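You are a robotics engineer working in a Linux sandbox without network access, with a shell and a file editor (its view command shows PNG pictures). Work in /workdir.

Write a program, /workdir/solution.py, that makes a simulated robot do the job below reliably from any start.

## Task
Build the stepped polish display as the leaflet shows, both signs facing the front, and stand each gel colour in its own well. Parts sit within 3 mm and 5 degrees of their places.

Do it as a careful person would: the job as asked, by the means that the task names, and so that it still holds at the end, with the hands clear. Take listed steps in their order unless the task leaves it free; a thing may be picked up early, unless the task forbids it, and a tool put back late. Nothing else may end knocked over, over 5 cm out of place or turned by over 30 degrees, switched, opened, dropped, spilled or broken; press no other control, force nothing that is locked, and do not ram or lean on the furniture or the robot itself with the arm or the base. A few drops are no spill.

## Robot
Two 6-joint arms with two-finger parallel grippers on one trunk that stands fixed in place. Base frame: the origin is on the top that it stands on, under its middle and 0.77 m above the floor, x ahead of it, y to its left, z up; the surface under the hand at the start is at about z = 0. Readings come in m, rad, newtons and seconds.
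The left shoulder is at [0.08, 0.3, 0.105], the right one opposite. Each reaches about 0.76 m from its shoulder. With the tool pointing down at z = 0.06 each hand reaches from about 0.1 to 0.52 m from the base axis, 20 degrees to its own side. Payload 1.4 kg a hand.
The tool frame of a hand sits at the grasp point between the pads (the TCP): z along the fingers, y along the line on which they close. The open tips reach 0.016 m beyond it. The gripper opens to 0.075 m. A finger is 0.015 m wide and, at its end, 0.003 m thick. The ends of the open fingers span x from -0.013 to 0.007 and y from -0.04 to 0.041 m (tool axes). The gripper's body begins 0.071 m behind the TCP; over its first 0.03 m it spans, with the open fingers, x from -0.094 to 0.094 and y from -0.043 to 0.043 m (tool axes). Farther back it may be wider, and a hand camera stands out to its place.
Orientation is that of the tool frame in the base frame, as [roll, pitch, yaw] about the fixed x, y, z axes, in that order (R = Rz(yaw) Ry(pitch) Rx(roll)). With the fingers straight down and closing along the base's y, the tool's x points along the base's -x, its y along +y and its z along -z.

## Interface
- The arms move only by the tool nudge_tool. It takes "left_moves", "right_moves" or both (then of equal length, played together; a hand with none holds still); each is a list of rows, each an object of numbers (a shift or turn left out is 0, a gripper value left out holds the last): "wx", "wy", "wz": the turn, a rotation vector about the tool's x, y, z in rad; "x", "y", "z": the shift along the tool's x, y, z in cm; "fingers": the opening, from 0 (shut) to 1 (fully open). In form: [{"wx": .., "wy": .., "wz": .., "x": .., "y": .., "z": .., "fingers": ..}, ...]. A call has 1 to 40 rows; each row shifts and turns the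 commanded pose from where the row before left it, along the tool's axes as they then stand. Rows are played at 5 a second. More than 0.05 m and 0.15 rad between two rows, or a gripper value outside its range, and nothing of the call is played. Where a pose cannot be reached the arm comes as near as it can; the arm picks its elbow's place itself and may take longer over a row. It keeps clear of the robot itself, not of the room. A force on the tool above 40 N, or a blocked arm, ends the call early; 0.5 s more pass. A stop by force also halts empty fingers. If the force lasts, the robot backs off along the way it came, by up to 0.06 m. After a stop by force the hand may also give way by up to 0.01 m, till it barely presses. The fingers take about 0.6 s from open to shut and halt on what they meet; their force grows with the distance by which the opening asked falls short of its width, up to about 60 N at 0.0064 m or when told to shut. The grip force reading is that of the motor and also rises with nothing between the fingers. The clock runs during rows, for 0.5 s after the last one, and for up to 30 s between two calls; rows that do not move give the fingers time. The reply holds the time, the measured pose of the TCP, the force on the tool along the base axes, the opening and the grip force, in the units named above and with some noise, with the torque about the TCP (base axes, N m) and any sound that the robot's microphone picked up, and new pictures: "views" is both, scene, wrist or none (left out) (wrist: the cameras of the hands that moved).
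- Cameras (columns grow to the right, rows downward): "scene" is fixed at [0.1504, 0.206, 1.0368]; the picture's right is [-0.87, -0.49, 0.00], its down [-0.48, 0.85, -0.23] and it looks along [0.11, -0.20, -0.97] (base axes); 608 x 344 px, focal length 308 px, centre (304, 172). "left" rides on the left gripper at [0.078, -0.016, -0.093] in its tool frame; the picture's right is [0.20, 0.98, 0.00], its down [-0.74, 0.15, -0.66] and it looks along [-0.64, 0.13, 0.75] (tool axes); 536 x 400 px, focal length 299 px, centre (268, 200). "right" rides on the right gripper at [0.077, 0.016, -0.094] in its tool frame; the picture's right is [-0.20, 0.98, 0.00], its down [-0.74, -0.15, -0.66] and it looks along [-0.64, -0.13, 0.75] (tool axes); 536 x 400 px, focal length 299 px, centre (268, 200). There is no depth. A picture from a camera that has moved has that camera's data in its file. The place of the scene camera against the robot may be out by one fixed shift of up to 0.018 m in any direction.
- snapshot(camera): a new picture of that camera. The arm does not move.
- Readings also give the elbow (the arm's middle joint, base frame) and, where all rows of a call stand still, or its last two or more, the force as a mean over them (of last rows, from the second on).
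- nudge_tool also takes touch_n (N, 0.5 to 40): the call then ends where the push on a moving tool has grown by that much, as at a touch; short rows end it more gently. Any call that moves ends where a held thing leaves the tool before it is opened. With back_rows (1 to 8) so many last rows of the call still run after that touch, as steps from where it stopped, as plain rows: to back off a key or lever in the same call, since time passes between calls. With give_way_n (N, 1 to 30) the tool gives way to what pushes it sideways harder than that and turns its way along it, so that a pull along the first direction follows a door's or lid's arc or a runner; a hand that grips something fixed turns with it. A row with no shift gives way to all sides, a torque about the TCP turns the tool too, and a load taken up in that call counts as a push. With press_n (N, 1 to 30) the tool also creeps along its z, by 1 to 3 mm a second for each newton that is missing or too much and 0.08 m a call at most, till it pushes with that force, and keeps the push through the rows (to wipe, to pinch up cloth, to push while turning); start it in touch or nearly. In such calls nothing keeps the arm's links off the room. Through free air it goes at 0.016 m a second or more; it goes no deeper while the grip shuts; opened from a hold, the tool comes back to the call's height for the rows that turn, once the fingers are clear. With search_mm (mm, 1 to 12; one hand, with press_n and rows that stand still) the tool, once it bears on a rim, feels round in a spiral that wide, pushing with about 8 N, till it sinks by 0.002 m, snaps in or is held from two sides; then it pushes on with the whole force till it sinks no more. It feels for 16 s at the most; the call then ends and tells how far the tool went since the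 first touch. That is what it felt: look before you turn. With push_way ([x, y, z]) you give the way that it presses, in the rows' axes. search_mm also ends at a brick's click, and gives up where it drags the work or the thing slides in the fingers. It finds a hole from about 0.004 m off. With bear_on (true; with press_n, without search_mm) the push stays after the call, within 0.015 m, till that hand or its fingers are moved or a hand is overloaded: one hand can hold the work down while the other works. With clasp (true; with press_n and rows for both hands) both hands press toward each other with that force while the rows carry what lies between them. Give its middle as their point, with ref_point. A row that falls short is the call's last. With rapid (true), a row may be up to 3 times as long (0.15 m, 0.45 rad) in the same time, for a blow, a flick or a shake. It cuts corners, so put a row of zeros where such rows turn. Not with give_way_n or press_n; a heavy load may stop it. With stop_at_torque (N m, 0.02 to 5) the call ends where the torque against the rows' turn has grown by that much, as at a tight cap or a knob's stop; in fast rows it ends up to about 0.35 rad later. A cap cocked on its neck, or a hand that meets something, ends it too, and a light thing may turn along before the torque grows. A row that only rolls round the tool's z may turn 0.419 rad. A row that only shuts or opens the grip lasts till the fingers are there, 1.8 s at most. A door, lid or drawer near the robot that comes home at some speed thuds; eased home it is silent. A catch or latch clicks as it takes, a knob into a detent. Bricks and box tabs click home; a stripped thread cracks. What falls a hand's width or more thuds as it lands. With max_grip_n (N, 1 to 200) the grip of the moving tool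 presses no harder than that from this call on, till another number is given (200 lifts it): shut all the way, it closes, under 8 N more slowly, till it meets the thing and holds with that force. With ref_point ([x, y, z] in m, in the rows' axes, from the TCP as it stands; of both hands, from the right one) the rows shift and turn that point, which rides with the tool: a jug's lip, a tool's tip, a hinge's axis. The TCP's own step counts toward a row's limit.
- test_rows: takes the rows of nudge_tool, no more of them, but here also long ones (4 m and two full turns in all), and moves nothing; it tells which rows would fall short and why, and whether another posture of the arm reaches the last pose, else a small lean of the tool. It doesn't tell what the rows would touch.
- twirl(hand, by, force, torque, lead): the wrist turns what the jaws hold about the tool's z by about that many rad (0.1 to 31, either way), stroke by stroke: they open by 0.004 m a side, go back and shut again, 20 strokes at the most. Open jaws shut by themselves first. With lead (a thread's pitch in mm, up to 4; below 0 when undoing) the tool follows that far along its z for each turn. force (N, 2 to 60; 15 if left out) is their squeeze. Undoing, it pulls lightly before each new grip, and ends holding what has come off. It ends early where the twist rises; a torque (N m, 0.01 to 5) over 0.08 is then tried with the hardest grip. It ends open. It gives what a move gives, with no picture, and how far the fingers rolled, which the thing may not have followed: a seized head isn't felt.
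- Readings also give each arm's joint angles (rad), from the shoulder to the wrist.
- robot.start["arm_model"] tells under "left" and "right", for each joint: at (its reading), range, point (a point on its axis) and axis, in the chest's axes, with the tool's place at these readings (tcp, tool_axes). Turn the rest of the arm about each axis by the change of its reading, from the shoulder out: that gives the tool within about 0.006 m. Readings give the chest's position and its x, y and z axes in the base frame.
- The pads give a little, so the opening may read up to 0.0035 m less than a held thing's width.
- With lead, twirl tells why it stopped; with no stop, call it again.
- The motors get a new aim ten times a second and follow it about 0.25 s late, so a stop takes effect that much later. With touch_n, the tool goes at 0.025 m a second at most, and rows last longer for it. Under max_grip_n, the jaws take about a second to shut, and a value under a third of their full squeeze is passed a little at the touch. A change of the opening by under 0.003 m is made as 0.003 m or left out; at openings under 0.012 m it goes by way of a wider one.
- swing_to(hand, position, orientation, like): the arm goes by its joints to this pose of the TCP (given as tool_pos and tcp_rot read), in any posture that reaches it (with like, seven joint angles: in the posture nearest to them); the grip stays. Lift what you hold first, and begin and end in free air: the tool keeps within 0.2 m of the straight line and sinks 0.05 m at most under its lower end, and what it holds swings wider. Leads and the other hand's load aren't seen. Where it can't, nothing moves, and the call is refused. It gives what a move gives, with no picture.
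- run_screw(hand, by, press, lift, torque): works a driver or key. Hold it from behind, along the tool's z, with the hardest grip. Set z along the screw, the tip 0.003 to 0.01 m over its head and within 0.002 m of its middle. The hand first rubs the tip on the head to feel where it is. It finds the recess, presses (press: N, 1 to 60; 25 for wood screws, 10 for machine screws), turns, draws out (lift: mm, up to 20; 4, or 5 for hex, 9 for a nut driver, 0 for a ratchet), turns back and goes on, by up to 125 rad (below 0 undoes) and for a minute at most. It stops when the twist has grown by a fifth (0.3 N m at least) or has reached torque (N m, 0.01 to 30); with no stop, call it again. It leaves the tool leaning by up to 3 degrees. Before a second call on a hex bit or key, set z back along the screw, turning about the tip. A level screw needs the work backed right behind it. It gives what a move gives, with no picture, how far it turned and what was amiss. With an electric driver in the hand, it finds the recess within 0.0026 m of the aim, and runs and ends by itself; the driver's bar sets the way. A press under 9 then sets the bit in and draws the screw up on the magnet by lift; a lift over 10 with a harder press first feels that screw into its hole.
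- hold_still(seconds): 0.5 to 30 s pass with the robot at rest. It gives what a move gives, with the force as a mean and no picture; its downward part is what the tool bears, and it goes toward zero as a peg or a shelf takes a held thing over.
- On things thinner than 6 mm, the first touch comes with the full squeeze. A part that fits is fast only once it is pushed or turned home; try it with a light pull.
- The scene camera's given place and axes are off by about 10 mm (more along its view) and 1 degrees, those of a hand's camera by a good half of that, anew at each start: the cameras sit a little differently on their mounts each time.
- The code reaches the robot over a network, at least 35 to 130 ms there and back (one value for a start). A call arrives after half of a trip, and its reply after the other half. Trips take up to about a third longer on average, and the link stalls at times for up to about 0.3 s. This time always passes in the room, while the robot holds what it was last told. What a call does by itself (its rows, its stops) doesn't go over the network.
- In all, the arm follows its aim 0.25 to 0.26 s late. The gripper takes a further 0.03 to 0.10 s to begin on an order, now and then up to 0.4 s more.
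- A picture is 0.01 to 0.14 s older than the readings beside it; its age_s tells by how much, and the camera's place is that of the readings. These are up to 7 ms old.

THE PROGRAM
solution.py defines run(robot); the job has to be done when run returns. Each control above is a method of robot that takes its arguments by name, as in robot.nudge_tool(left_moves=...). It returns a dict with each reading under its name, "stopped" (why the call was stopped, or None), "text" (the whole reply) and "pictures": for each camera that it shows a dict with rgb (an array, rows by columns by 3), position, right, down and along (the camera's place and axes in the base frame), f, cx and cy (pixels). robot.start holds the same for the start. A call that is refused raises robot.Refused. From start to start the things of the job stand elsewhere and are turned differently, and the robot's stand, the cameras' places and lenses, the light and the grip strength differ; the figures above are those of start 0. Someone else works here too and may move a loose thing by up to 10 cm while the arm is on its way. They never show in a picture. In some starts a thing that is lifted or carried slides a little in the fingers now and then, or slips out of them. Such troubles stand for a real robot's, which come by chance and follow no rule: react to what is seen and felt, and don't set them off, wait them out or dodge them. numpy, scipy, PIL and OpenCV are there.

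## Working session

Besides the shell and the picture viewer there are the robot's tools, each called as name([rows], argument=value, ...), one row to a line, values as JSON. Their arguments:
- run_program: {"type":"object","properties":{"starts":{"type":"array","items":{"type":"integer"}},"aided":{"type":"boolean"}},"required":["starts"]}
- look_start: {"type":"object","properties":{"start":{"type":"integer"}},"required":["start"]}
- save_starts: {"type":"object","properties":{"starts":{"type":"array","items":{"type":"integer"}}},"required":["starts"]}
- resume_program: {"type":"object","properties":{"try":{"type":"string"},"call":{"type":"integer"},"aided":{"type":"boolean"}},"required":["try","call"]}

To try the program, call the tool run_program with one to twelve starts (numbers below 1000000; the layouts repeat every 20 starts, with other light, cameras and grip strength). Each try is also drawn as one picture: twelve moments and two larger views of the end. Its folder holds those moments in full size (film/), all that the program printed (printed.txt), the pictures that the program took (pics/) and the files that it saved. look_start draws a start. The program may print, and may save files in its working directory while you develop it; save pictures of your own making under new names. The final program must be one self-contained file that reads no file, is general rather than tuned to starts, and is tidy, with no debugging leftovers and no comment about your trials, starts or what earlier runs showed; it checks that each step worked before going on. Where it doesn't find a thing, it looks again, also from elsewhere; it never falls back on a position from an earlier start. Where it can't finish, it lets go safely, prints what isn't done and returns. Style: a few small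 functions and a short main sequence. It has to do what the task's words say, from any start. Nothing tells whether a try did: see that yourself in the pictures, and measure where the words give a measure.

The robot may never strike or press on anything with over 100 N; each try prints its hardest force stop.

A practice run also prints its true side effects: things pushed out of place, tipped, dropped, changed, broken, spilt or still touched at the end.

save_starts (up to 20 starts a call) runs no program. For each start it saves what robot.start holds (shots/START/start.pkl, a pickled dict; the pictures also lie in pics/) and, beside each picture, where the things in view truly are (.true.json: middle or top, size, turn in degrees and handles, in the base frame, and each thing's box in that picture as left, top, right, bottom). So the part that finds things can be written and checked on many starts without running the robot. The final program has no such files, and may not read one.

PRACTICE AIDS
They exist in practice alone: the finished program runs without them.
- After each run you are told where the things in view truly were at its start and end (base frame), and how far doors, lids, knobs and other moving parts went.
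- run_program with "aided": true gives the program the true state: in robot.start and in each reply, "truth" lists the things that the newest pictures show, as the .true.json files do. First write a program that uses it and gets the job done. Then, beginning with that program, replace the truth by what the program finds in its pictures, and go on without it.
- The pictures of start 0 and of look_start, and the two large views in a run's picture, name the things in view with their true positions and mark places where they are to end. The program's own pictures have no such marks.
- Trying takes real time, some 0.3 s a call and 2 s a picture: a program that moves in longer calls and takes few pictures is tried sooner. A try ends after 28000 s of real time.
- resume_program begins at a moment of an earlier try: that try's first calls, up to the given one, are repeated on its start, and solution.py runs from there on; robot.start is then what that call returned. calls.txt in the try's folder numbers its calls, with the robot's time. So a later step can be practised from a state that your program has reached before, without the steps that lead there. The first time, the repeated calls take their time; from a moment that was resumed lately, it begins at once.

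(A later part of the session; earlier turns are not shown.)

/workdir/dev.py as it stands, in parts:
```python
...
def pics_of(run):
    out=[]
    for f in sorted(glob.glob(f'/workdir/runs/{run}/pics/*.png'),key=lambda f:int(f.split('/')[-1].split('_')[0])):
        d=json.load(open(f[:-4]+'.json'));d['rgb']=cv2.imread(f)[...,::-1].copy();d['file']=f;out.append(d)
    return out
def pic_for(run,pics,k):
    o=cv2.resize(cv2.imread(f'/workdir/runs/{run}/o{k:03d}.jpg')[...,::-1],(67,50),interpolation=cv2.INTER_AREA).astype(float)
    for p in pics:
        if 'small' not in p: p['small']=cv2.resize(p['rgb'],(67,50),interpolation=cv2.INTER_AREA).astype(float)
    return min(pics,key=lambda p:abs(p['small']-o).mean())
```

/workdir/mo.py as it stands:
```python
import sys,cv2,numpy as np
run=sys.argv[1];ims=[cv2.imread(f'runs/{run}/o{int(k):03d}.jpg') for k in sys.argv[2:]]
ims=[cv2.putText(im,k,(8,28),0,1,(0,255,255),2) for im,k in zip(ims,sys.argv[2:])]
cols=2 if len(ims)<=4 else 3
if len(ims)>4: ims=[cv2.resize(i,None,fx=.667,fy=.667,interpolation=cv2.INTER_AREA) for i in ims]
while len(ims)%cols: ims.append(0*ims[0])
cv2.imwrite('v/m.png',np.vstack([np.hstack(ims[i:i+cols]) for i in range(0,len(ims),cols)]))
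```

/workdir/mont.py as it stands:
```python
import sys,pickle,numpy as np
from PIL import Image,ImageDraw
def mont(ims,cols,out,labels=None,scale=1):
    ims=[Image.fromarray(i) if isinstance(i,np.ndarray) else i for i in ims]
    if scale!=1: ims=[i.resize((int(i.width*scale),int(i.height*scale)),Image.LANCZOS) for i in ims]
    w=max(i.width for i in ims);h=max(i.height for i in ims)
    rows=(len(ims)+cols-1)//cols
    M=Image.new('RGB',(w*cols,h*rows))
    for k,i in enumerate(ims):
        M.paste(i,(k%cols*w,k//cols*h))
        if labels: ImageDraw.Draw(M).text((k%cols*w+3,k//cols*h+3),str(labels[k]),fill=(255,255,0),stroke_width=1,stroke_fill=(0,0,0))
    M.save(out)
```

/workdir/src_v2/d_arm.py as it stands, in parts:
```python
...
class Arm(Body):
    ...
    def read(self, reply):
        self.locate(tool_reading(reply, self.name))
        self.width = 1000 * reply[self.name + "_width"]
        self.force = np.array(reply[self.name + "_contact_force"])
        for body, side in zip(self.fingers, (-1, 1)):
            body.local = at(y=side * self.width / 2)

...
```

run_program(starts=[0,1,2,3,4,5])

```text
start 0: the program ran to its end; ended at 704 s after 528 calls; force stops 0; side effects: none; picture: runs/029_start0/film.png
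truly, at the start (base frame, m): display base middle [0.286, 0.003, 0.008], turned 167.0 degrees; header sign middle [0.321, -0.511, 0.029], turned 179.0 degrees; price sign middle [0.436, 0.292, 0.022], turned -86.0 degrees; bottle shelf middle [0.231, 0.281, 0.02], turned -85.0 degrees; bottle shelf middle [0.304, 0.283, 0.02], turned -87.0 degrees; bottle shelf middle [0.378, 0.285, 0.02], turned -85.0 degrees; side panel middle [0.33, -0.461, 0.087], turned -91.0 degrees; side panel middle [0.33, -0.411, 0.087], turned -91.0 degrees; pink gel polish middle [0.354, -0.264, 0.04], turned -90.0 degrees; red gel polish middle [0.238, -0.322, 0.04], turned -90.0 degrees; orange gel polish middle [0.412, -0.206, 0.04], turned -90.0 degrees; yellow gel polish middle [0.296, -0.264, 0.04], turned -90.0 degrees; green gel polish middle [0.412, -0.322, 0.04], turned -90.0 degrees; teal gel polish middle [0.238, -0.206, 0.04], turned -90.0 degrees; blue gel polish middle [0.296, -0.322, 0.04], turned -90.0 degrees; purple gel polish middle [0.396, -0.252, 0.04], turned 88.0 degrees
truly, at the end (base frame, m): display base middle [0.256, -0.002, 0.008], turned -89.0 degrees; header sign middle [0.333, 0.007, 0.176], turned -90.0 degrees; price sign middle [0.169, -0.003, 0.024], turned -90.0 degrees; bottle shelf middle [0.207, -0.003, 0.034], turned -90.0 degrees; bottle shelf middle [0.299, -0.001, 0.084], turned -90.0 degrees; bottle shelf middle [0.254, -0.002, 0.059], turned -90.0 degrees; side panel middle [0.265, -0.097, 0.089], turned -89.0 degrees; side panel middle [0.263, 0.093, 0.089], turned -89.0 degrees; pink gel polish middle [0.354, -0.264, 0.04], turned -90.0 degrees; red gel polish middle [0.238, -0.322, 0.04], turned -90.0 degrees; orange gel polish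 middle [0.412, -0.206, 0.04], turned -90.0 degrees; yellow gel polish middle [0.296, -0.264, 0.04], turned -90.0 degrees; green gel polish middle [0.412, -0.322, 0.04], turned -90.0 degrees; teal gel polish middle [0.238, -0.206, 0.04], turned -90.0 degrees; blue gel polish middle [0.296, -0.322, 0.04], turned -90.0 degrees; purple gel polish middle [0.396, -0.252, 0.04], turned 88.0 degrees
Stopped: its place is out of reach
Not done: white, grey, brown, black, green, teal, blue, purple, pink, red, orange, yellow

start 1: the program ran to its end; ended at 729 s after 528 calls; force stops 0; side effects: none; picture: runs/029_start1/film.png
truly, at the start (base frame, m): display base middle [0.22, -0.035, 0.008], turned 84.0 degrees; header sign middle [0.239, -0.575, 0.029], turned -165.0 degrees; price sign middle [0.38, 0.257, 0.022], turned -89.0 degrees; bottle shelf middle [0.175, 0.255, 0.02], turned -88.0 degrees; bottle shelf middle [0.248, 0.253, 0.02], turned -90.0 degrees; bottle shelf middle [0.321, 0.252, 0.02], turned -88.0 degrees; side panel middle [0.233, -0.524, 0.087], turned -75.0 degrees; side panel middle [0.22, -0.476, 0.087], turned -75.0 degrees; pink gel polish middle [0.307, -0.307, 0.04], turned -88.0 degrees; red gel polish middle [0.193, -0.37, 0.04], turned -88.0 degrees; orange gel polish middle [0.363, -0.247, 0.04], turned -88.0 degrees; yellow gel polish middle [0.249, -0.31, 0.04], turned -88.0 degrees; green gel polish middle [0.36, -0.375, 0.04], turned -15.0 degrees; teal gel polish middle [0.189, -0.254, 0.04], turned -88.0 degrees; blue gel polish middle [0.251, -0.368, 0.04], turned -88.0 degrees; purple gel polish middle [0.365, -0.305, 0.04], turned -88.0 degrees
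truly, at the end (base frame, m): display base middle [0.254, -0.04, 0.008], turned -90.0 degrees; header sign middle [0.239, -0.575, 0.029], turned -165.0 degrees; price sign middle [0.38, 0.257, 0.022], turned -89.0 degrees; bottle shelf middle [0.175, 0.255, 0.02], turned -88.0 degrees; bottle shelf middle [0.205, -0.04, 0.034], turned -90.0 degrees; bottle shelf middle [0.251, -0.039, 0.059], turned -90.0 degrees; side panel middle [0.262, -0.135, 0.089], turned -90.0 degrees; side panel middle [0.261, 0.055, 0.089], turned -90.0 degrees; pink gel polish middle [0.307, -0.307, 0.04], turned -88.0 degrees; red gel polish middle [0.193, -0.37, 0.04], turned -88.0 degrees; orange gel polish middle [0.363, -0.247, 0.04], turned -88.0 degrees; yellow gel polish middle [0.249, -0.31, 0.04], turned -88.0 degrees; green gel polish middle [0.36, -0.375, 0.04], turned -15.0 degrees; teal gel polish middle [0.189, -0.254, 0.04], turned -88.0 degrees; blue gel polish middle [0.251, -0.368, 0.04], turned -88.0 degrees; purple gel polish middle [0.365, -0.305, 0.04], turned -88.0 degrees
Stopped: no grasp fits
Not done: back shelf, header sign, price sign, white, grey, brown, black, green, teal, blue, purple, pink, red, orange, yellow

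start 2: the program ran to its end; ended at 460 s after 261 calls; force stops 0; side effects: none; picture: runs/029_start2/film.png
truly, at the start (base frame, m): display base middle [0.289, 0.034, 0.008], turned -88.0 degrees; header sign middle [0.237, -0.473, 0.029], turned 179.0 degrees; price sign middle [0.379, 0.34, 0.022], turned -94.0 degrees; bottle shelf middle [0.175, 0.358, 0.02], turned -93.0 degrees; bottle shelf middle [0.248, 0.35, 0.02], turned -95.0 degrees; bottle shelf middle [0.32, 0.341, 0.02], turned -94.0 degrees; side panel middle [0.245, -0.423, 0.087], turned -91.0 degrees; side panel middle [0.246, -0.373, 0.087], turned -91.0 degrees; pink gel polish middle [0.304, -0.214, 0.04], turned -90.0 degrees; red gel polish middle [0.188, -0.272, 0.04], turned -90.0 degrees; orange gel polish middle [0.377, -0.16, 0.04], turned 147.0 degrees; yellow gel polish middle [0.246, -0.214, 0.04], turned -90.0 degrees; green gel polish middle [0.362, -0.272, 0.04], turned -90.0 degrees; teal gel polish middle [0.188, -0.156, 0.04], turned -90.0 degrees; blue gel polish middle [0.246, -0.272, 0.04], turned -90.0 degrees; purple gel polish middle [0.362, -0.214, 0.04], turned -90.0 degrees
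truly, at the end (base frame, m): display base middle [0.254, 0.035, 0.008], turned -90.0 degrees; header sign middle [0.237, -0.473, 0.029], turned 179.0 degrees; price sign middle [0.379, 0.34, 0.022], turned -94.0 degrees; bottle shelf middle [0.175, 0.358, 0.02], turned -93.0 degrees; bottle shelf middle [0.248, 0.35, 0.02], turned -95.0 degrees; bottle shelf middle [0.32, 0.341, 0.02], turned -94.0 degrees; side panel middle [0.262, 0.13, 0.089], turned -90.0 degrees; side panel middle [0.246, -0.373, 0.087], turned -91.0 degrees; pink gel polish middle [0.304, -0.214, 0.04], turned -90.0 degrees; red gel polish middle [0.188, -0.272, 0.04], turned -90.0 degrees; orange gel polish middle [0.377, -0.16, 0.04], turned 147.0 degrees; yellow gel polish middle [0.246, -0.214, 0.04], turned -90.0 degrees; green gel polish middle [0.362, -0.272, 0.04], turned -90.0 degrees; teal gel polish middle [0.188, -0.156, 0.04], turned -90.0 degrees; blue gel polish middle [0.246, -0.272, 0.04], turned -90.0 degrees; purple gel polish middle [0.362, -0.214, 0.04], turned -90.0 degrees
Stopped: no grasp fits
Not done: right side panel, front shelf, middle shelf, back shelf, header sign, price sign, white, grey, brown, black, green, teal, blue, purple, pink, red, orange, yellow

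start 3: the program ran to its end; ended at 1381 s after 832 calls; force stops 0; side effects: none; picture: runs/029_start3/film.png
truly, at the start (base frame, m): display base middle [0.302, -0.006, 0.008], turned -4.0 degrees; header sign middle [0.308, -0.518, 0.029], turned -173.0 degrees; price sign middle [0.43, 0.25, 0.022], turned -89.0 degrees; bottle shelf middle [0.225, 0.25, 0.02], turned -88.0 degrees; bottle shelf middle [0.298, 0.248, 0.02], turned -90.0 degrees; bottle shelf middle [0.371, 0.246, 0.02], turned -89.0 degrees; side panel middle [0.31, -0.468, 0.087], turned -83.0 degrees; side panel middle [0.304, -0.418, 0.087], turned -83.0 degrees; pink gel polish middle [0.354, -0.264, 0.04], turned -90.0 degrees; red gel polish middle [0.238, -0.322, 0.04], turned -90.0 degrees; orange gel polish middle [0.412, -0.206, 0.04], turned -90.0 degrees; yellow gel polish middle [0.296, -0.264, 0.04], turned -90.0 degrees; green gel polish middle [0.412, -0.322, 0.04], turned -90.0 degrees; teal gel polish middle [0.238, -0.206, 0.04], turned -90.0 degrees; blue gel polish middle [0.296, -0.322, 0.04], turned -90.0 degrees; purple gel polish middle [0.412, -0.264, 0.04], turned -90.0 degrees
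truly, at the end (base frame, m): display base middle [0.257, -0.02, 0.008], turned -90.0 degrees; header sign middle [0.334, -0.007, 0.176], turned -90.0 degrees; price sign middle [0.375, 0.262, 0.014], turned -127.0 degrees; bottle shelf middle [0.208, -0.02, 0.034], turned -90.0 degrees; bottle shelf middle [0.254, -0.019, 0.059], turned -90.0 degrees; bottle shelf middle [0.3, -0.019, 0.084], turned -90.0 degrees; side panel middle [0.266, -0.115, 0.089], turned -90.0 degrees; side panel middle [0.265, 0.075, 0.089], turned -90.0 degrees; pink gel polish middle [0.354, -0.264, 0.04], turned -90.0 degrees; red gel polish middle [0.238, -0.322, 0.04], turned -90.0 degrees; orange gel polish middle [0.412, -0.206, 0.04], turned -90.0 degrees; yellow gel polish middle [0.296, -0.264, 0.04], turned -90.0 degrees; green gel polish middle [0.412, -0.322, 0.04], turned -90.0 degrees; teal gel polish middle [0.238, -0.206, 0.04], turned -90.0 degrees; blue gel polish middle [0.296, -0.322, 0.04], turned -90.0 degrees; purple gel polish middle [0.412, -0.264, 0.04], turned -90.0 degrees
Stopped: it did not go in
Not done: price sign, white, grey, brown, black, green, teal, blue, purple, pink, red, orange, yellow

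start 4: the program ran to its end; ended at 1220 s after 823 calls; force stops 0; side effects: none; picture: runs/029_start4/film.png
truly, at the start (base frame, m): display base middle [0.252, -0.009, 0.008], turned -162.0 degrees; header sign middle [0.335, -0.5, 0.029], turned 179.0 degrees; price sign middle [0.43, 0.291, 0.022], turned -88.0 degrees; bottle shelf middle [0.225, 0.287, 0.02], turned -87.0 degrees; bottle shelf middle [0.298, 0.286, 0.02], turned -89.0 degrees; bottle shelf middle [0.365, 0.349, 0.02], turned -89.0 degrees; side panel middle [0.344, -0.45, 0.087], turned -91.0 degrees; side panel middle [0.345, -0.4, 0.087], turned -91.0 degrees; pink gel polish middle [0.354, -0.264, 0.04], turned -90.0 degrees; red gel polish middle [0.238, -0.322, 0.04], turned -90.0 degrees; orange gel polish middle [0.412, -0.206, 0.04], turned -90.0 degrees; yellow gel polish middle [0.296, -0.264, 0.04], turned -90.0 degrees; green gel polish middle [0.412, -0.322, 0.04], turned -90.0 degrees; teal gel polish middle [0.25, -0.198, 0.04], turned 158.0 degrees; blue gel polish middle [0.296, -0.322, 0.04], turned -90.0 degrees; purple gel polish middle [0.412, -0.264, 0.04], turned -90.0 degrees
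truly, at the end (base frame, m): display base middle [0.264, 0.002, 0.008], turned -89.0 degrees; header sign middle [0.335, -0.5, 0.029], turned 179.0 degrees; price sign middle [0.43, 0.291, 0.022], turned -88.0 degrees; bottle shelf middle [0.228, 0.322, 0.02], turned -87.0 degrees; bottle shelf middle [0.298, 0.286, 0.02], turned -89.0 degrees; bottle shelf middle [0.365, 0.349, 0.02], turned -89.0 degrees; side panel middle [0.274, -0.093, 0.089], turned -89.0 degrees; side panel middle [0.27, 0.104, 0.088], turned -89.0 degrees; pink gel polish middle [0.354, -0.264, 0.04], turned -90.0 degrees; red gel polish middle [0.238, -0.322, 0.04], turned -90.0 degrees; orange gel polish middle [0.412, -0.206, 0.04], turned -90.0 degrees; yellow gel polish middle [0.296, -0.264, 0.04], turned -90.0 degrees; green gel polish middle [0.412, -0.322, 0.04], turned -90.0 degrees; teal gel polish middle [0.25, -0.198, 0.04], turned 158.0 degrees; blue gel polish middle [0.296, -0.322, 0.04], turned -90.0 degrees; purple gel polish middle [0.412, -0.264, 0.04], turned -90.0 degrees
Stopped: it did not go in
Not done: front shelf, middle shelf, back shelf, header sign, price sign, white, grey, brown, black, green, teal, blue, purple, pink, red, orange, yellow

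start 5: the program ran to its end; ended at 767 s after 571 calls; force stops 0; side effects: none; picture: runs/029_start5/film.png
truly, at the start (base frame, m): display base middle [0.358, 0.002, 0.008], turned -93.0 degrees; header sign middle [0.31, -0.511, 0.029], turned 179.0 degrees; price sign middle [0.435, 0.281, 0.022], turned -90.0 degrees; bottle shelf middle [0.222, 0.32, 0.02], turned 97.0 degrees; bottle shelf middle [0.303, 0.281, 0.02], turned -91.0 degrees; bottle shelf middle [0.376, 0.278, 0.02], turned -90.0 degrees; side panel middle [0.319, -0.461, 0.087], turned -91.0 degrees; side panel middle [0.321, -0.411, 0.087], turned -91.0 degrees; pink gel polish middle [0.354, -0.264, 0.04], turned -90.0 degrees; red gel polish middle [0.238, -0.322, 0.04], turned -90.0 degrees; orange gel polish middle [0.412, -0.206, 0.04], turned -90.0 degrees; yellow gel polish middle [0.296, -0.264, 0.04], turned -90.0 degrees; green gel polish middle [0.412, -0.322, 0.04], turned -90.0 degrees; teal gel polish middle [0.238, -0.206, 0.04], turned -90.0 degrees; blue gel polish middle [0.296, -0.322, 0.04], turned -90.0 degrees; purple gel polish middle [0.412, -0.264, 0.04], turned -90.0 degrees
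truly, at the end (base frame, m): display base middle [0.254, -0.009, 0.008], turned -90.0 degrees; header sign middle [0.332, -0.008, 0.166], turned -89.0 degrees; bottle shelf middle [0.297, -0.009, 0.084], turned -89.0 degrees; bottle shelf middle [0.252, -0.009, 0.059], turned -89.0 degrees; bottle shelf middle [0.206, -0.01, 0.034], turned -89.0 degrees; side panel middle [0.262, 0.086, 0.089], turned -90.0 degrees; side panel middle [0.264, -0.104, 0.089], turned -90.0 degrees; pink gel polish middle [0.354, -0.264, 0.04], turned -90.0 degrees; red gel polish middle [0.238, -0.322, 0.04], turned -90.0 degrees; orange gel polish middle [0.412, -0.206, 0.04], turned -90.0 degrees; yellow gel polish middle [0.296, -0.264, 0.04], turned -90.0 degrees; green gel polish middle [0.412, -0.322, 0.04], turned -90.0 degrees; teal gel polish middle [0.238, -0.206, 0.04], turned -90.0 degrees; blue gel polish middle [0.296, -0.322, 0.04], turned -90.0 degrees; purple gel polish middle [0.412, -0.264, 0.04], turned -90.0 degrees; white gel polish middle [0.296, 0.054, 0.116], turned -105.0 degrees
Stopped: its place is out of reach
Not done: grey, brown, black, green, teal, blue, purple, pink, red, orange, yellow
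```

```bash
cd /workdir; cat > lg.sh <<'E'
#!/bin/bash
# lg.sh RUN PATTERN N
grep -v '^   [a-zA-Z]* (' runs/$1/log.txt | grep -A${3:-40} -m1 -e "$2" | cut -c1-${4:-150}
E
chmod +x lg.sh; for s in 0 1 2 3 4 5; do echo "--- $s"; grep -e FAILED -e TROUBLE -e TEST -e ' go ' runs/029_start$s/log.txt | cut -c1-200 | head -14; done; ./lg.sh 029_start0 '= header' 60
```

```text
--- 0
 FAILED build its place is out of reach
 FAILED build its place is out of reach
 FAILED build its place is out of reach
 FAILED build its place is out of reach
--- 1
 TEST right hand would fall short: row 13, 14, 15, 16, 17 (row 13: the arm would meet the other arm; short by 0.026 m and 0.244 rad; no clear posture reaches the last pose from here; it does with the 
 TEST right hand would fall short: row 4, 5, 6, 7, 8, 9, 10, 11, 12, 13, 14, 15, 16, 17 (row 4: the arm would meet the other arm; short by 0.059 m and 0.227 rad; no clear posture reaches the last pose
 TEST right hand would fall short: row 4, 5, 6, 7, 8, 9, 10, 11, 12, 13, 14, 15, 16, 17 (row 4: the arm would meet the other arm; short by 0.037 m and 0.175 rad; no clear posture reaches the last pose
 TEST right hand would fall short: row 14, 15, 16, 17 (row 14: the arm would meet the other arm; short by 0.02 m and 0.175 rad; another posture of the arm reaches the last pose) (222.8 43.0 24.2 y179.
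 TEST right hand would fall short: row 4, 5, 6, 7, 8, 9, 10, 11, 12, 13, 14, 15, 16, 17 (row 4: the arm would meet the other arm; short by 0.025 m and 0.105 rad; another posture of the arm reaches the
 TEST right hand would fall short: row 3, 4, 5, 6, 7, 8, 9, 10, 11, 12, 13, 14, 15, 16, 17 (row 3: the arm would meet the other arm; short by 0.009 m and 0.035 rad; another posture of the arm reaches 
 TEST right hand would fall short: row 12, 13, 14, 15, 16, 17 (row 12: the arm would meet the other arm; short by 0.012 m and 0.105 rad; no clear posture reaches the last pose from here; it does with 
 TEST right hand would fall short: row 4, 5, 6, 7, 11, 12, 13, 14, 15, 16, 17 (row 4: the arm would meet the other arm; short by 0.074 m and 0.262 rad; no clear posture reaches the last pose from here
 TEST right hand would fall short: row 4, 5, 6, 7, 8, 9, 10, 11, 12, 13, 14, 15, 16, 17 (row 4: the arm would meet the other arm; short by 0.061 m and 0.262 rad; no clear posture reaches the last pose
 TEST right hand would fall short: row 7 (row 7: the arm would meet the other arm; short by 0.012 m and 0.0 rad; another posture of the arm reaches the last pose) (265.4 -164.6 21.3 y178.6 t171.0)
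 TEST right hand would fall short: row 7, 15, 16, 17 (row 7: the arm would meet the other arm; short by 0.011 m and 0.0 rad; another posture of the arm reaches the last pose) (213.2 -164.7 28.1 y177.7
 TEST right hand would fall short: row 5, 6, 7, 8, 9, 10 (row 5: the arm would meet the other arm; short by 0.029 m and 0.087 rad; another posture of the arm reaches the last pose) (316.3 -162.2 20.8 
 TEST right hand would fall short: row 3, 4, 5, 6, 7, 8, 9, 10, 11, 12, 13, 14, 15, 16, 17 (row 3: the arm would meet the other arm; short by 0.04 m and 0.227 rad; no clear posture reaches the last po
 TEST right hand would fall short: row 15, 16, 17 (row 15: the arm would meet the other arm; short by 0.006 m and 0.052 rad; no clear posture reaches the last pose from here; it does with the tool tur
--- 2
 go right (231.7 -422.0 86.7 y179.0 t151.4) (252.0 129.4 84.5 y179.7 t149.5) -2.31 [15. 20.]
 FAILED build no grasp fits
 FAILED build no grasp fits
 FAILED build no grasp fits
 FAILED build no grasp fits
--- 3
 go right (256.1 -114.5 81.6 y-179.8 t147.0) (230.0 -300.0 200.0 y-170.0 t158.0) -0.35 [ 7. 20.]
 FAILED build it did not go in
 FAILED build it did not go in
 FAILED build it did not go in
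 FAILED build it did not go in
--- 4
 FAILED build it did not go in
 FAILED build it did not go in
 FAILED build it did not go in
 FAILED build it did not go in
 FAILED build it did not go in
 FAILED build it did not go in
--- 5
 FAILED build it is not where it was
 FAILED build its place is out of reach
 FAILED build its place is out of reach
 FAILED build its place is out of reach
 FAILED build its place is out of reach
 ===== header sign
#39 found 
 chose right -4.61 (316.7 -510.9 49.9 y179.3 t145.0)
#40 reach (314.8 -511.0 3.8 y179.1 t0.7) 0.95 114
#41 reach (314.7 -509.5 3.8 y179.0 t3.6) 0.96 113
 take 3.1 [ 0.48 -1.34 -0.05 -0.03  0.09  0.02]
#42 held 0.79 145 [-5.15 -0.09  0.33  0.   -0.08 -0.1 ]
 chose right -2.48 (333.7 -6.6 194.3 y-89.7 t145.1)
#43 align [ 4.21 -1.   38.83 -0.38 -0.02 -0.3 ] [0.6, 0.93, 0.0, 0.3, 1.0, 1.0, 0.95]
#44 align [ 1.02 -2.19 28.49 -0.32 -2.43  0.05] [0.85, 0.96, 0.0, 0.75, 1.0, 1.0, 0.94]
     peck [-1.68  1.62 -3.52] [ 1.   0.8 -0.6]
     peck [-1.86  1.8  -2.47] [0.4 0.6 0.8]
   push [-4.13  3.82  0.39] [-4.13  2.66  0.25] [0.  1.1 0.5]
#45 sits 0.98 177 [-0.17  0.   -0.01 -0.07  0.   -0.  ]
 chose left -2.8 (235.2 -2.1 205.0 y-179.8 t145.0)
#46 view left [0.0, 0.99, 0.94, 0.0, 1.0, 1.0, 0.68] [0.31 0.08 0.   0.32 0.14 0.77]
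#47 header -0.63 0.85
 ===== price sign
 chose left -4.32 (436.9 292.5 39.8 y94.1 t177.8)
#48 reach (434.8 295.5 3.9 y-85.7 t1.7) 0.88 85
#49 reach (435.5 294.0 3.9 y-85.7 t1.4) 0.87 87
 take 3.1 [ 0.24 -0.34 -1.15 -0.06  0.1  -0.25]
#50 held 0.93 69 [-3.46  0.01 -0.86 -0.09 -0.49 -0.01]
 chose left -1.83 (171.8 1.5 41.2 y90.3 t179.5)
#51 align [-2.63  1.39 28.18  0.11 -1.55 -0.32] [0.97, 0.0, 0.95, 0.97, 0.95, 0.95, 0.0, 0.93]
#52 align [-2.63  3.72 19.34 -0.14  4.19  0.23] [0.93, 0.0, 0.2, 1.0, 0.95, 0.91, 0.0, 0.74]
     peck [-0.57 -1.65 -3.43] [-1.3  0.8 -0.4]
     peck [-2.35 -0.05  0.01] [-0.4 -1.6  3.3]
     peck [-1.84  0.04  0.03] [ 0.  -1.7  3.2]
     peck [-0.01 -0.17 -4.02] [ 0.3 -1.1  0.4]
   push [ 1.35 -0.67  1.59] [1.36 0.01 1.89] [ 0.1 -1.3  2.7]
   push [ 1.45 -0.77  1.49] [ 1.45 -0.09  1.78] [-0.8 -0.2  3.5]
   push [ 1.62 -0.91  1.49] [ 1.62 -0.22  1.39] [-0.1 -1.2  4.1]
#53 sits 0.72 92 [-0.03 -0.01 -0.01  0.52 -0.01  0.1 ]
 ===== white
 chose right -3.99 (304.7 -193.7 63.9 y-150.0 t145.0)
#54 reach (307.8 -192.3 3.9 y30.0 t0.0) 0.81 180
#55 reach (308.9 -192.1 3.9 y30.0 t0.0) 0.79 160
 take 16.8 [-1.9  -0.07 -0.65  0.   -0.18  0.37]
#56 held 0.8 161 [ 2.31 -0.18 -1.01  0.21 -0.35 -0.15]
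 colour white [(0.01, 'white'), (0.39, 'pink'), (1.5, 'grey')]
 FAILED build its place is out of reach
#57 locate (257.0 -2.0 0.0 y-89.7 t0.0) 0.87 222
#58 found
 ===== white
 FAILED build its place is out of reach
#59 locate (256.8 -2.2 0.0 y-89.7 t0.0) 0.79 222
#60 locate (452.7 -67.3 0.0 y154.0 t0.0) 0.37 203
#61 locate (444.2 -77.4 0.0 y-28.7 t0.0) 0.26 266
#62 locate (439.8 -78.3 0.0 y-29.9 t0.0) 0.27 262
#63 locate (256.4 -1.0 0.0 y-89.7 t0.0) 0.85 17
#64 locate (467.7 18.5 0.0 y-172.3 t0.0) 0.42 254
#65 locate (451.4 3.4 0.0 y-0.3 t0.0) 0.67 237
#66 locate (460.6 12.3 0.0 y171.8 t0.0) 0.28 229
#67 locate (256.4 -1.5 0.0 y-89.5 t0.0) 1.0 201
#68 found
 ===== white
 FAILED build its place is out of reach
#69 locate (256.8 -2.3 0.0 y-89.7 t0.0) 0.79 222
#70 locate (452.4 -66.3 0.0 y154.2 t0.0) 0.4 205
#71 locate (275.6 -10.2 0.0 y176.4 t0.0) 0.36 252
```

```bash
cd /workdir; python3 mo.py 029_start0 42 45 46 47
```

```text
(no output)
```

View /workdir/v/m.png

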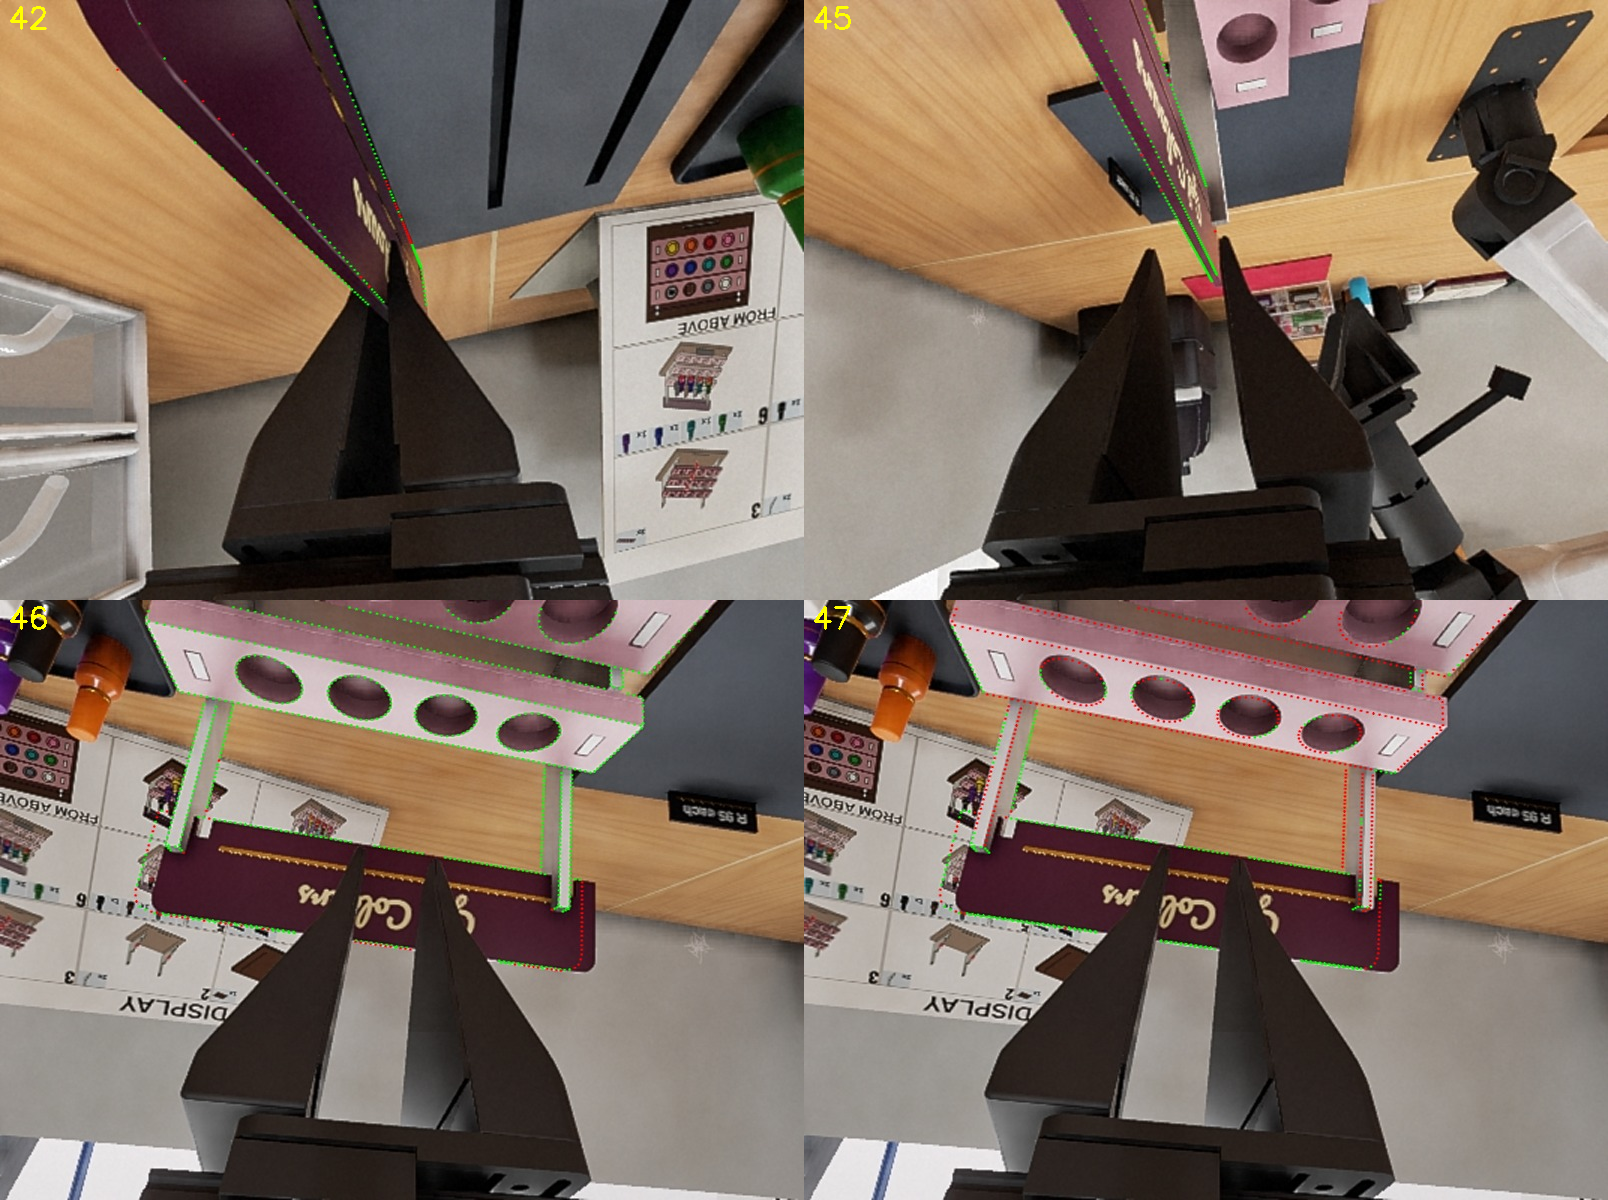

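```bash
cd /workdir; for s in 0 3 5; do grep -A16 '= header' runs/029_start$s/log.txt | grep HEADER; done; ./lg.sh 029_start3 '= header' 42; ./lg.sh 029_start5 '= header' 30; cp runs/029_start0/o039.jpg v/m.jpg; python3 -c "
import cv2;a=cv2.imread('v/m.jpg');cv2.imwrite('v/m.png',cv2.resize(a,None,fx=.7,fy=.7,interpolation=cv2.INTER_AREA))"
```

```text
   HEADER (316.7 -511.2 3.9 y179.0 t0.3) 0.76
   HEADER (287.7 -516.8 4.0 y-173.1 t4.0) 0.59
   HEADER (309.3 -509.6 4.0 y178.9 t1.0) 0.72
 ===== header sign
#37 found 
 chose right -4.95 (288.1 -520.0 49.9 y-175.9 t144.8)
#38 reach (290.5 -517.9 3.8 y-173.1 t2.8) 0.91 149
#39 reach (295.3 -517.8 3.8 y-172.9 t2.1) 0.98 169
 take 3.1 [-0.04 -0.44  0.32  0.2   0.26  0.04]
#40 held 0.89 142 [-5.75 -0.14  0.35  0.06 -0.16 -0.16]
 chose right -2.85 (333.8 -24.0 194.0 y-89.5 t145.2)
#41 align [ 1.96  2.18 37.32 -0.33  0.24 -0.13] [0.8, 0.97, 0.0, 0.6, 1.0, 1.0, 0.88]
#42 align [-1.23  0.27 28.14 -0.33 -2.28  0.03] [0.2, 0.93, 0.0, 0.85, 1.0, 1.0, 0.95]
     peck [-0.46  0.22 -3.85] [1.3 0.8 0.7]
     peck [-0.28  0.8  -2.68] [-0.7 -0.2  0.5]
   push [-1.14  2.26  0.73] [-1.14  1.94  1.14] [ 0.9  0.1 -0.2]
#43 sits 0.96 201 [-1.13  0.01 -0.01  0.16  0.02 -0.  ]
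 chose right -3 (236.2 -19.2 205.0 y-179.4 t145.0)
#44 view right [0.0, 1.0, 0.97, 0.0, 0.99, 1.0, 0.76] [0.09 0.17 0.   0.36 0.34 0.79]
#45 header -0.36 0.83
 ===== price sign
 chose left -4.36 (429.9 250.4 39.9 y90.6 t179.1)
#46 reach (429.0 231.0 3.9 y-88.9 t1.1) 0.64 53
#47 reach (427.8 230.5 3.9 y-89.7 t3.3) 0.78 50
 take 3.1 [-0.49  1.13 -2.43 -0.44  0.11 -0.28]
#48 held 0.7 91 [ 4.06  0.02  0.8  -0.03 -0.48  0.02]
 chose left -1.83 (171.3 -26.0 42.8 y90.7 t179.5)
#49 align [-1.46  0.41 28.78  0.61  0.79  0.03] [0.77, 0.0, 0.2, 0.96, 0.97, 1.0, 0.0, 0.77]
#50 align [-2.63  1.31 20.2   0.05  4.77  0.11] [0.8, 0.0, 0.25, 0.95, 0.94, 0.83, 0.0, 0.65]
     peck [-0.    0.18 -2.48] [-0.6 -0.2  2.3]
     peck [-2.7  -0.48  0.7 ] [ 0.3 -2.4  3. ]
     peck [-2.25  0.95  0.75] [ 0.4 -0.5  3.2]
     peck [-0.65 -0.07  0.54] [-0.6 -0.3  2.5]
     peck [-0.15  0.59  0.28] [-0.7 -0.4  2.6]
     peck [-0.24 -0.13  0.37] [ 0.8 -0.6  3.1]
     peck [ 0.92 -0.62  0.64] [-0.2  0.2  3.2]
     peck [0.92 0.82 0.37] [ 0.6 -1.   2. ]
     peck [ 0.99 -0.58 -0.11] [ 0.7 -0.3  2.2]
     peck [1.09 0.6  0.42] [0.8 0.2 2.4]
     peck [ 0.92  0.18 -0.08] [-0.4 -0.6  1.1]
     peck [ 1.06 -1.06  0.14] [ 0.3 -0.5  2.1]
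     peck [1.34 0.34 0.  ] [ 0.4 -2.5  2.5]
     peck [-0.05 -0.34 -0.37] [-0.9 -1.6  2.5]
     peck [ 0.22 -0.31  0.05] [-0.8 -1.4  0.8]
     peck [ 0.05  1.38 -0.33] [ 0.3 -1.1  2.1]
     peck [ 0.23 -0.83 -0.73] [ 0.6 -1.2  2.3]
 ===== header sign
#39 found 
 chose right -4.95 (309.3 -510.3 50.0 y178.2 t145.0)
#40 reach (313.3 -513.0 3.9 y178.9 t1.1) 0.91 148
#41 reach (316.7 -512.9 3.8 y179.0 t1.3) 0.91 165
 take 3.0 [-0.35  0.74 -0.4  -0.26  0.03  0.02]
#42 held 0.83 143 [-1.21 -0.16 -4.02  0.09  0.04 -0.12]
 chose right -2.85 (330.3 -6.7 193.0 y-89.4 t145.0)
#43 align [ 2.91 -0.01 39.75 -0.86  0.3   0.09] [0.55, 0.96, 0.0, 0.15, 1.0, 1.0, 0.94]
#44 align [ 2.    0.5  27.94 -0.35 -2.5  -0.08] [0.9, 0.92, 0.0, 0.75, 1.0, 1.0, 0.95]
     peck [-0.97 -1.06 -3.94] [ 0.7  0.4 -0.3]
     peck [ 0.17  1.22 -3.26] [1.1 1.4 0.1]
   push [-1.87  0.8   1.97] [-1.87  1.68  1.06] [1.  0.7 0.6]
   push [-3.8   0.07  1.99] [-3.81  1.16  0.11] [-0.2  1.1  2.2]
   push [-4.01  0.48  1.87] [-4.02  1.04 -0.05] [-2.   0.4  1.1]
#45 sits 0.84 180 [ 0.31 -0.   -0.04  0.55 -0.01  0.01]
 chose right -3 (234.4 -8.8 205.0 y-179.1 t145.0)
#46 view right [0.0, 0.99, 0.88, 0.0, 0.98, 1.0, 0.2] [0.05 0.14 0.   0.05 0.24 0.51]
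#47 header 0.27 0.63
 ===== price sign
 chose left -4.14 (435.0 283.2 39.9 y90.2 t179.0)
#48 reach (435.2 282.4 3.9 y-89.7 t1.4) 0.91 95
#49 reach (435.9 281.4 3.9 y-89.5 t1.8) 0.6 94
 FAILED build it is not where it was
#50 locate (255.2 -7.9 0.0 y-89.4 t0.0) 0.89 274
#51 found 
#52 found 
 ===== price sign
 chose left -4.19 (435.1 283.0 39.9 y90.1 t178.8)
#53 reach (434.9 282.8 3.9 y-89.5 t1.3) 0.84 95
#54 reach (435.2 281.9 3.9 y-89.4 t1.2) 0.68 95
```

View /workdir/v/m.png

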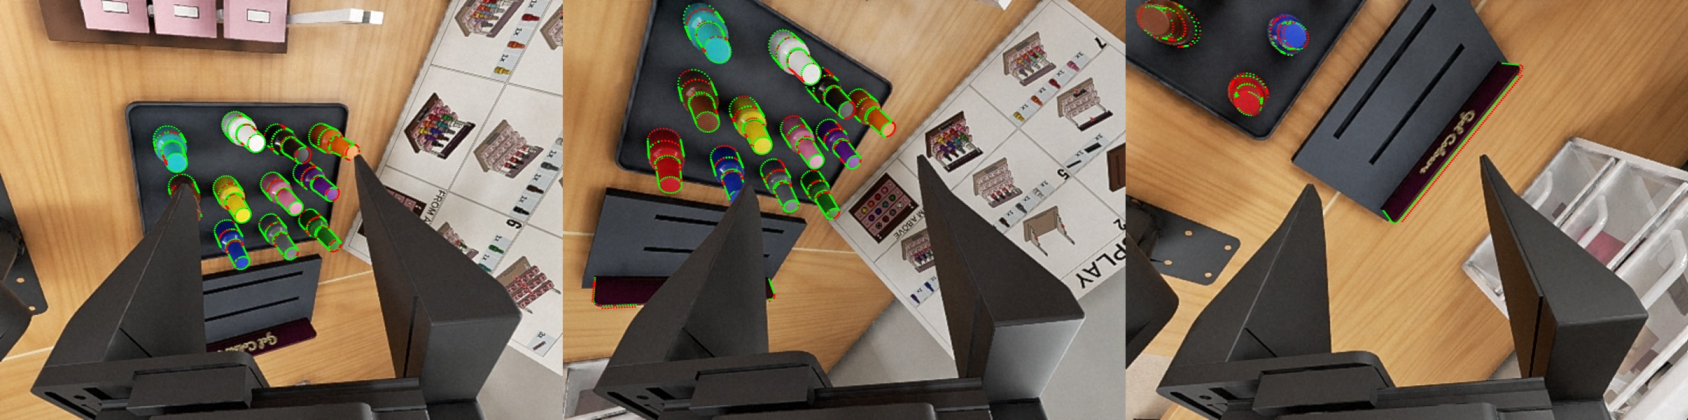

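```bash
cd /workdir; python3 mo.py 029_start3 46 47 48 50 38 39; cp v/m.png v/m1.png;  python3 mo.py 029_start5 41 42 44 46 48 49
```

```text
(no output)
```

View /workdir/v/m1.png

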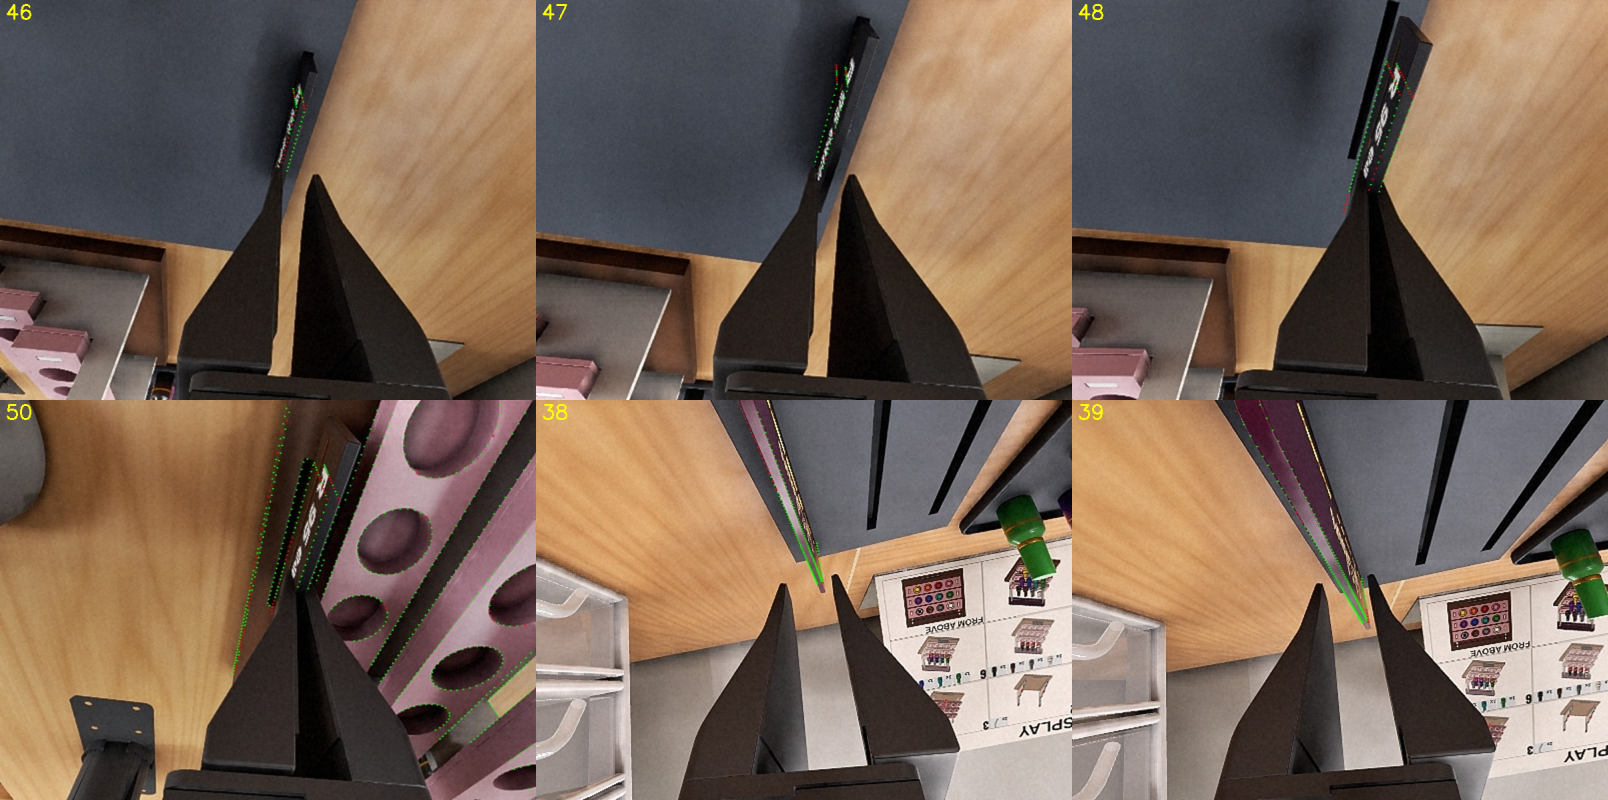

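View /workdir/v/m.png

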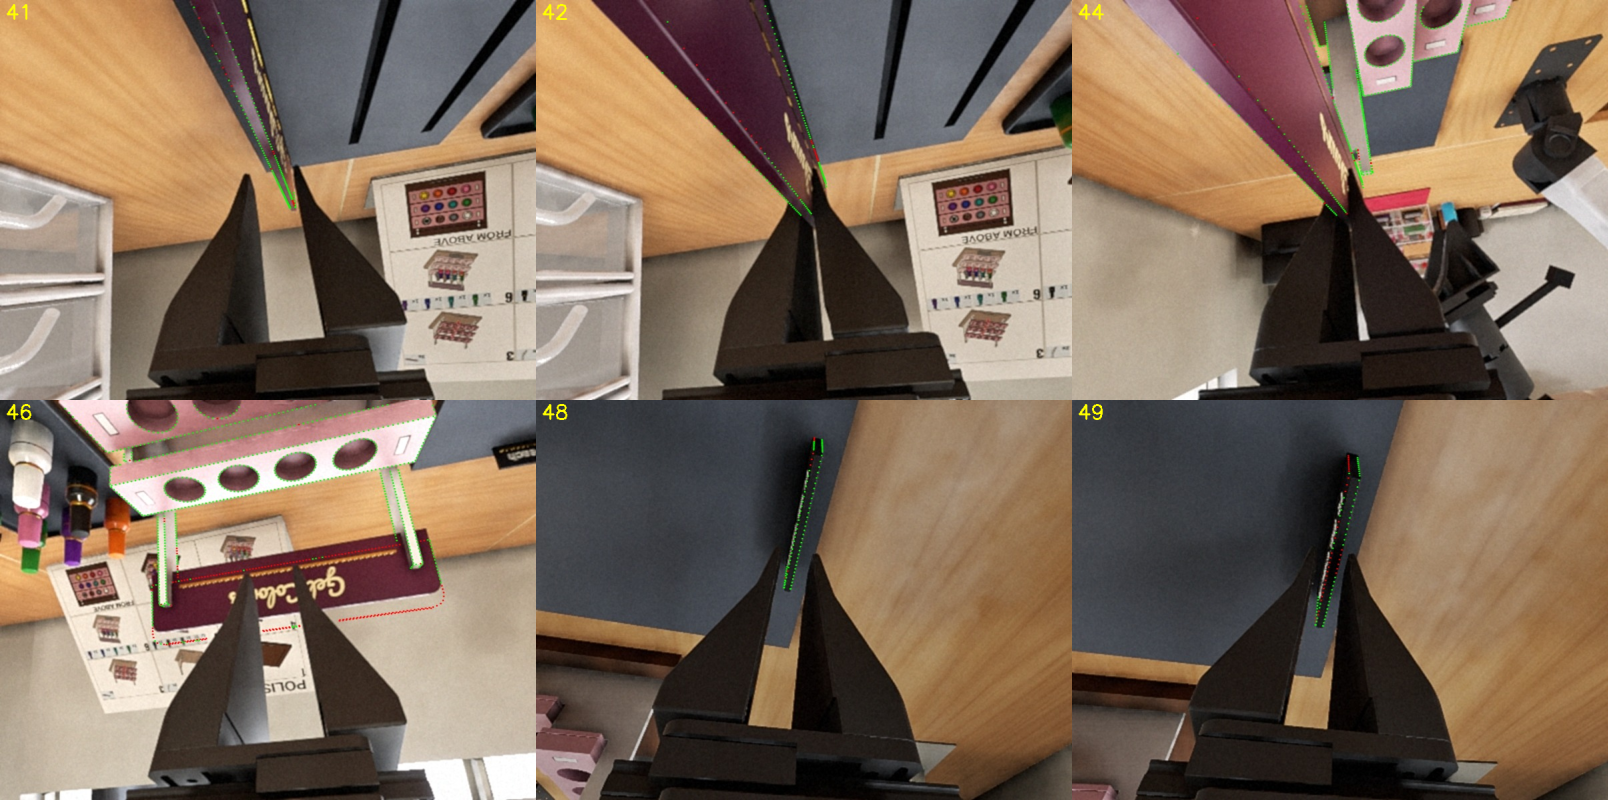

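```bash
cd /workdir; cat > z1.py <<'E'
exec(open('dev.py').read())
ims=[]
for run,k,box in (('029_start0',46,(80,110,420,260)),('029_start3',44,(100,90,440,240)),('029_start5',46,(120,100,460,250))):
    p=pic_for(run,pics_of(run),k);print(p['file'])
    c=p['rgb'][box[1]:box[3],box[0]:box[2]]
    ims.append(cv2.resize((255*(c/255)**.7).astype(np.uint8)[::-1,::-1,::-1],None,fx=3.5,fy=3.5,interpolation=cv2.INTER_CUBIC))
cv2.imwrite('v/m.png',np.vstack(ims))
E
python3 z1.py; grep -h -A12 'header' shots/0/pics/*scene.true.json | head -40
```

```text
/workdir/runs/029_start0/pics/416_left.png
/workdir/runs/029_start3/pics/379_right.png
/workdir/runs/029_start5/pics/400_right.png
{"time_s": 0.0, "things": [{"name": "display base", "centre": [0.286, 0.003, 0.008], "size": [0.24, 0.2, 0.016], "yaw": 167.0, "tilt": 0, "foot_top_z": [0.0, 0.016], "box": [247, 124, 340, 215]}, {"name": "header sign", "centre": [0.321, -0.511, 0.029], "size": [0.22, 0.004, 0.05], "yaw": 179.0, "tilt": 0, "foot_top_z": [0.004, 0.054], "box": [337, 28, 369, 52]}, {"name": "price sign", "centre": [0.436, 0.292, 0.022], "size": [0.08, 0.004, 0.036], "yaw": -86.0, "tilt": 0, "foot_top_z": [0.004, 0.04], "box": [202, 213, 211, 227]}, {"name": "bottle shelf", "centre": [0.231, 0.281, 0.02], "size": [0.22, 0.042, 0.016], "yaw": -85.0, "tilt": 0, "foot_top_z": [0.012, 0.028], "box": [256, 216, 285, 256]}, {"name": "bottle shelf", "centre": [0.304, 0.283, 0.02], "size": [0.22, 0.042, 0.016], "yaw": -87.0, "tilt": 0, "foot_top_z": [0.012, 0.028], "box": [230, 205, 266, 275]}, {"name": "bottle shelf", "centre": [0.378, 0.285, 0.02], "size": [0.22, 0.042, 0.016], "yaw": -85.0, "tilt": 0, "foot_top_z": [0.012, 0.028], "box": [211, 194, 246, 243]}, {"name": "side panel", "centre": [0.33, -0.461, 0.087], "size":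 [0.006, 0.16, 0.165], "yaw": -91.0, "tilt": 0, "foot_top_z": [0.004, 0.169], "box": [330, 25, 369, 65]}, {"name": "side panel", "centre": [0.33, -0.411, 0.087], "size": [0.006, 0.16, 0.165], "yaw": -91.0, "tilt": 0, "foot_top_z": [0.004, 0.169], "box": [322, 25, 362, 76]}, {"name": "pink gel polish", "centre": [0.354, -0.264, 0.04], "size": [0.028, 0.028, 0.072], "yaw": -90.0, "tilt": 0, "foot_top_z": [0.004, 0.076], "box": [312, 84, 320, 99]}, {"name": "red gel polish", "centre": [0.238, -0.322, 0.04], "size": [0.028, 0.028, 0.072], "yaw": -90.0, "tilt": 0, "foot_top_z": [0.004, 0.076], "box": [348, 86, 358, 101]}, {"name": "orange gel polish", "centre": [0.412, -0.206, 0.04], "size": [0.028, 0.028, 0.072], "yaw": -90.0, "tilt": 0, "foot_top_z": [0.004, 0.076], "box": [289, 89, 297, 105]}, {"name": "yellow gel polish", "centre": [0.296, -0.264, 0.04], "size": [0.028, 0.028, 0.072], "yaw": -90.0, "tilt": 0, "foot_top_z": [0.004, 0.076], "box": [326, 92, 335, 107]}, {"name": "green gel polish", "centre": [0.412, -0.322, 0.04], "size": [0.028, 0.028, 0.072], "yaw": -90.0, "tilt": 0, "foot_top_z": [0.004, 0.076], "box": [306, 62, 314, 79]}, {"name": "teal gel polish", "centre": [0.238, -0.206, 0.04], "size": [0.028, 0.028, 0.072], "yaw": -90.0, "tilt": 0, "foot_top_z": [0.004, 0.076], "box": [332, 114, 341, 128]}, {"name": "blue gel polish", "centre": [0.296, -0.322, 0.04], "size": [0.028, 0.028, 0.072], "yaw": -90.0, "tilt": 0, "foot_top_z": [0.004, 0.076], "box": [334, 78, 343, 94]}, {"name": "purple gel polish", "centre": [0.396, -0.252, 0.04], "size": [0.028, 0.028, 0.072], "yaw": 88.0, "tilt": 0, "foot_top_z": [0.004, 0.076], "box": [300, 81, 308, 96]}]}
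```

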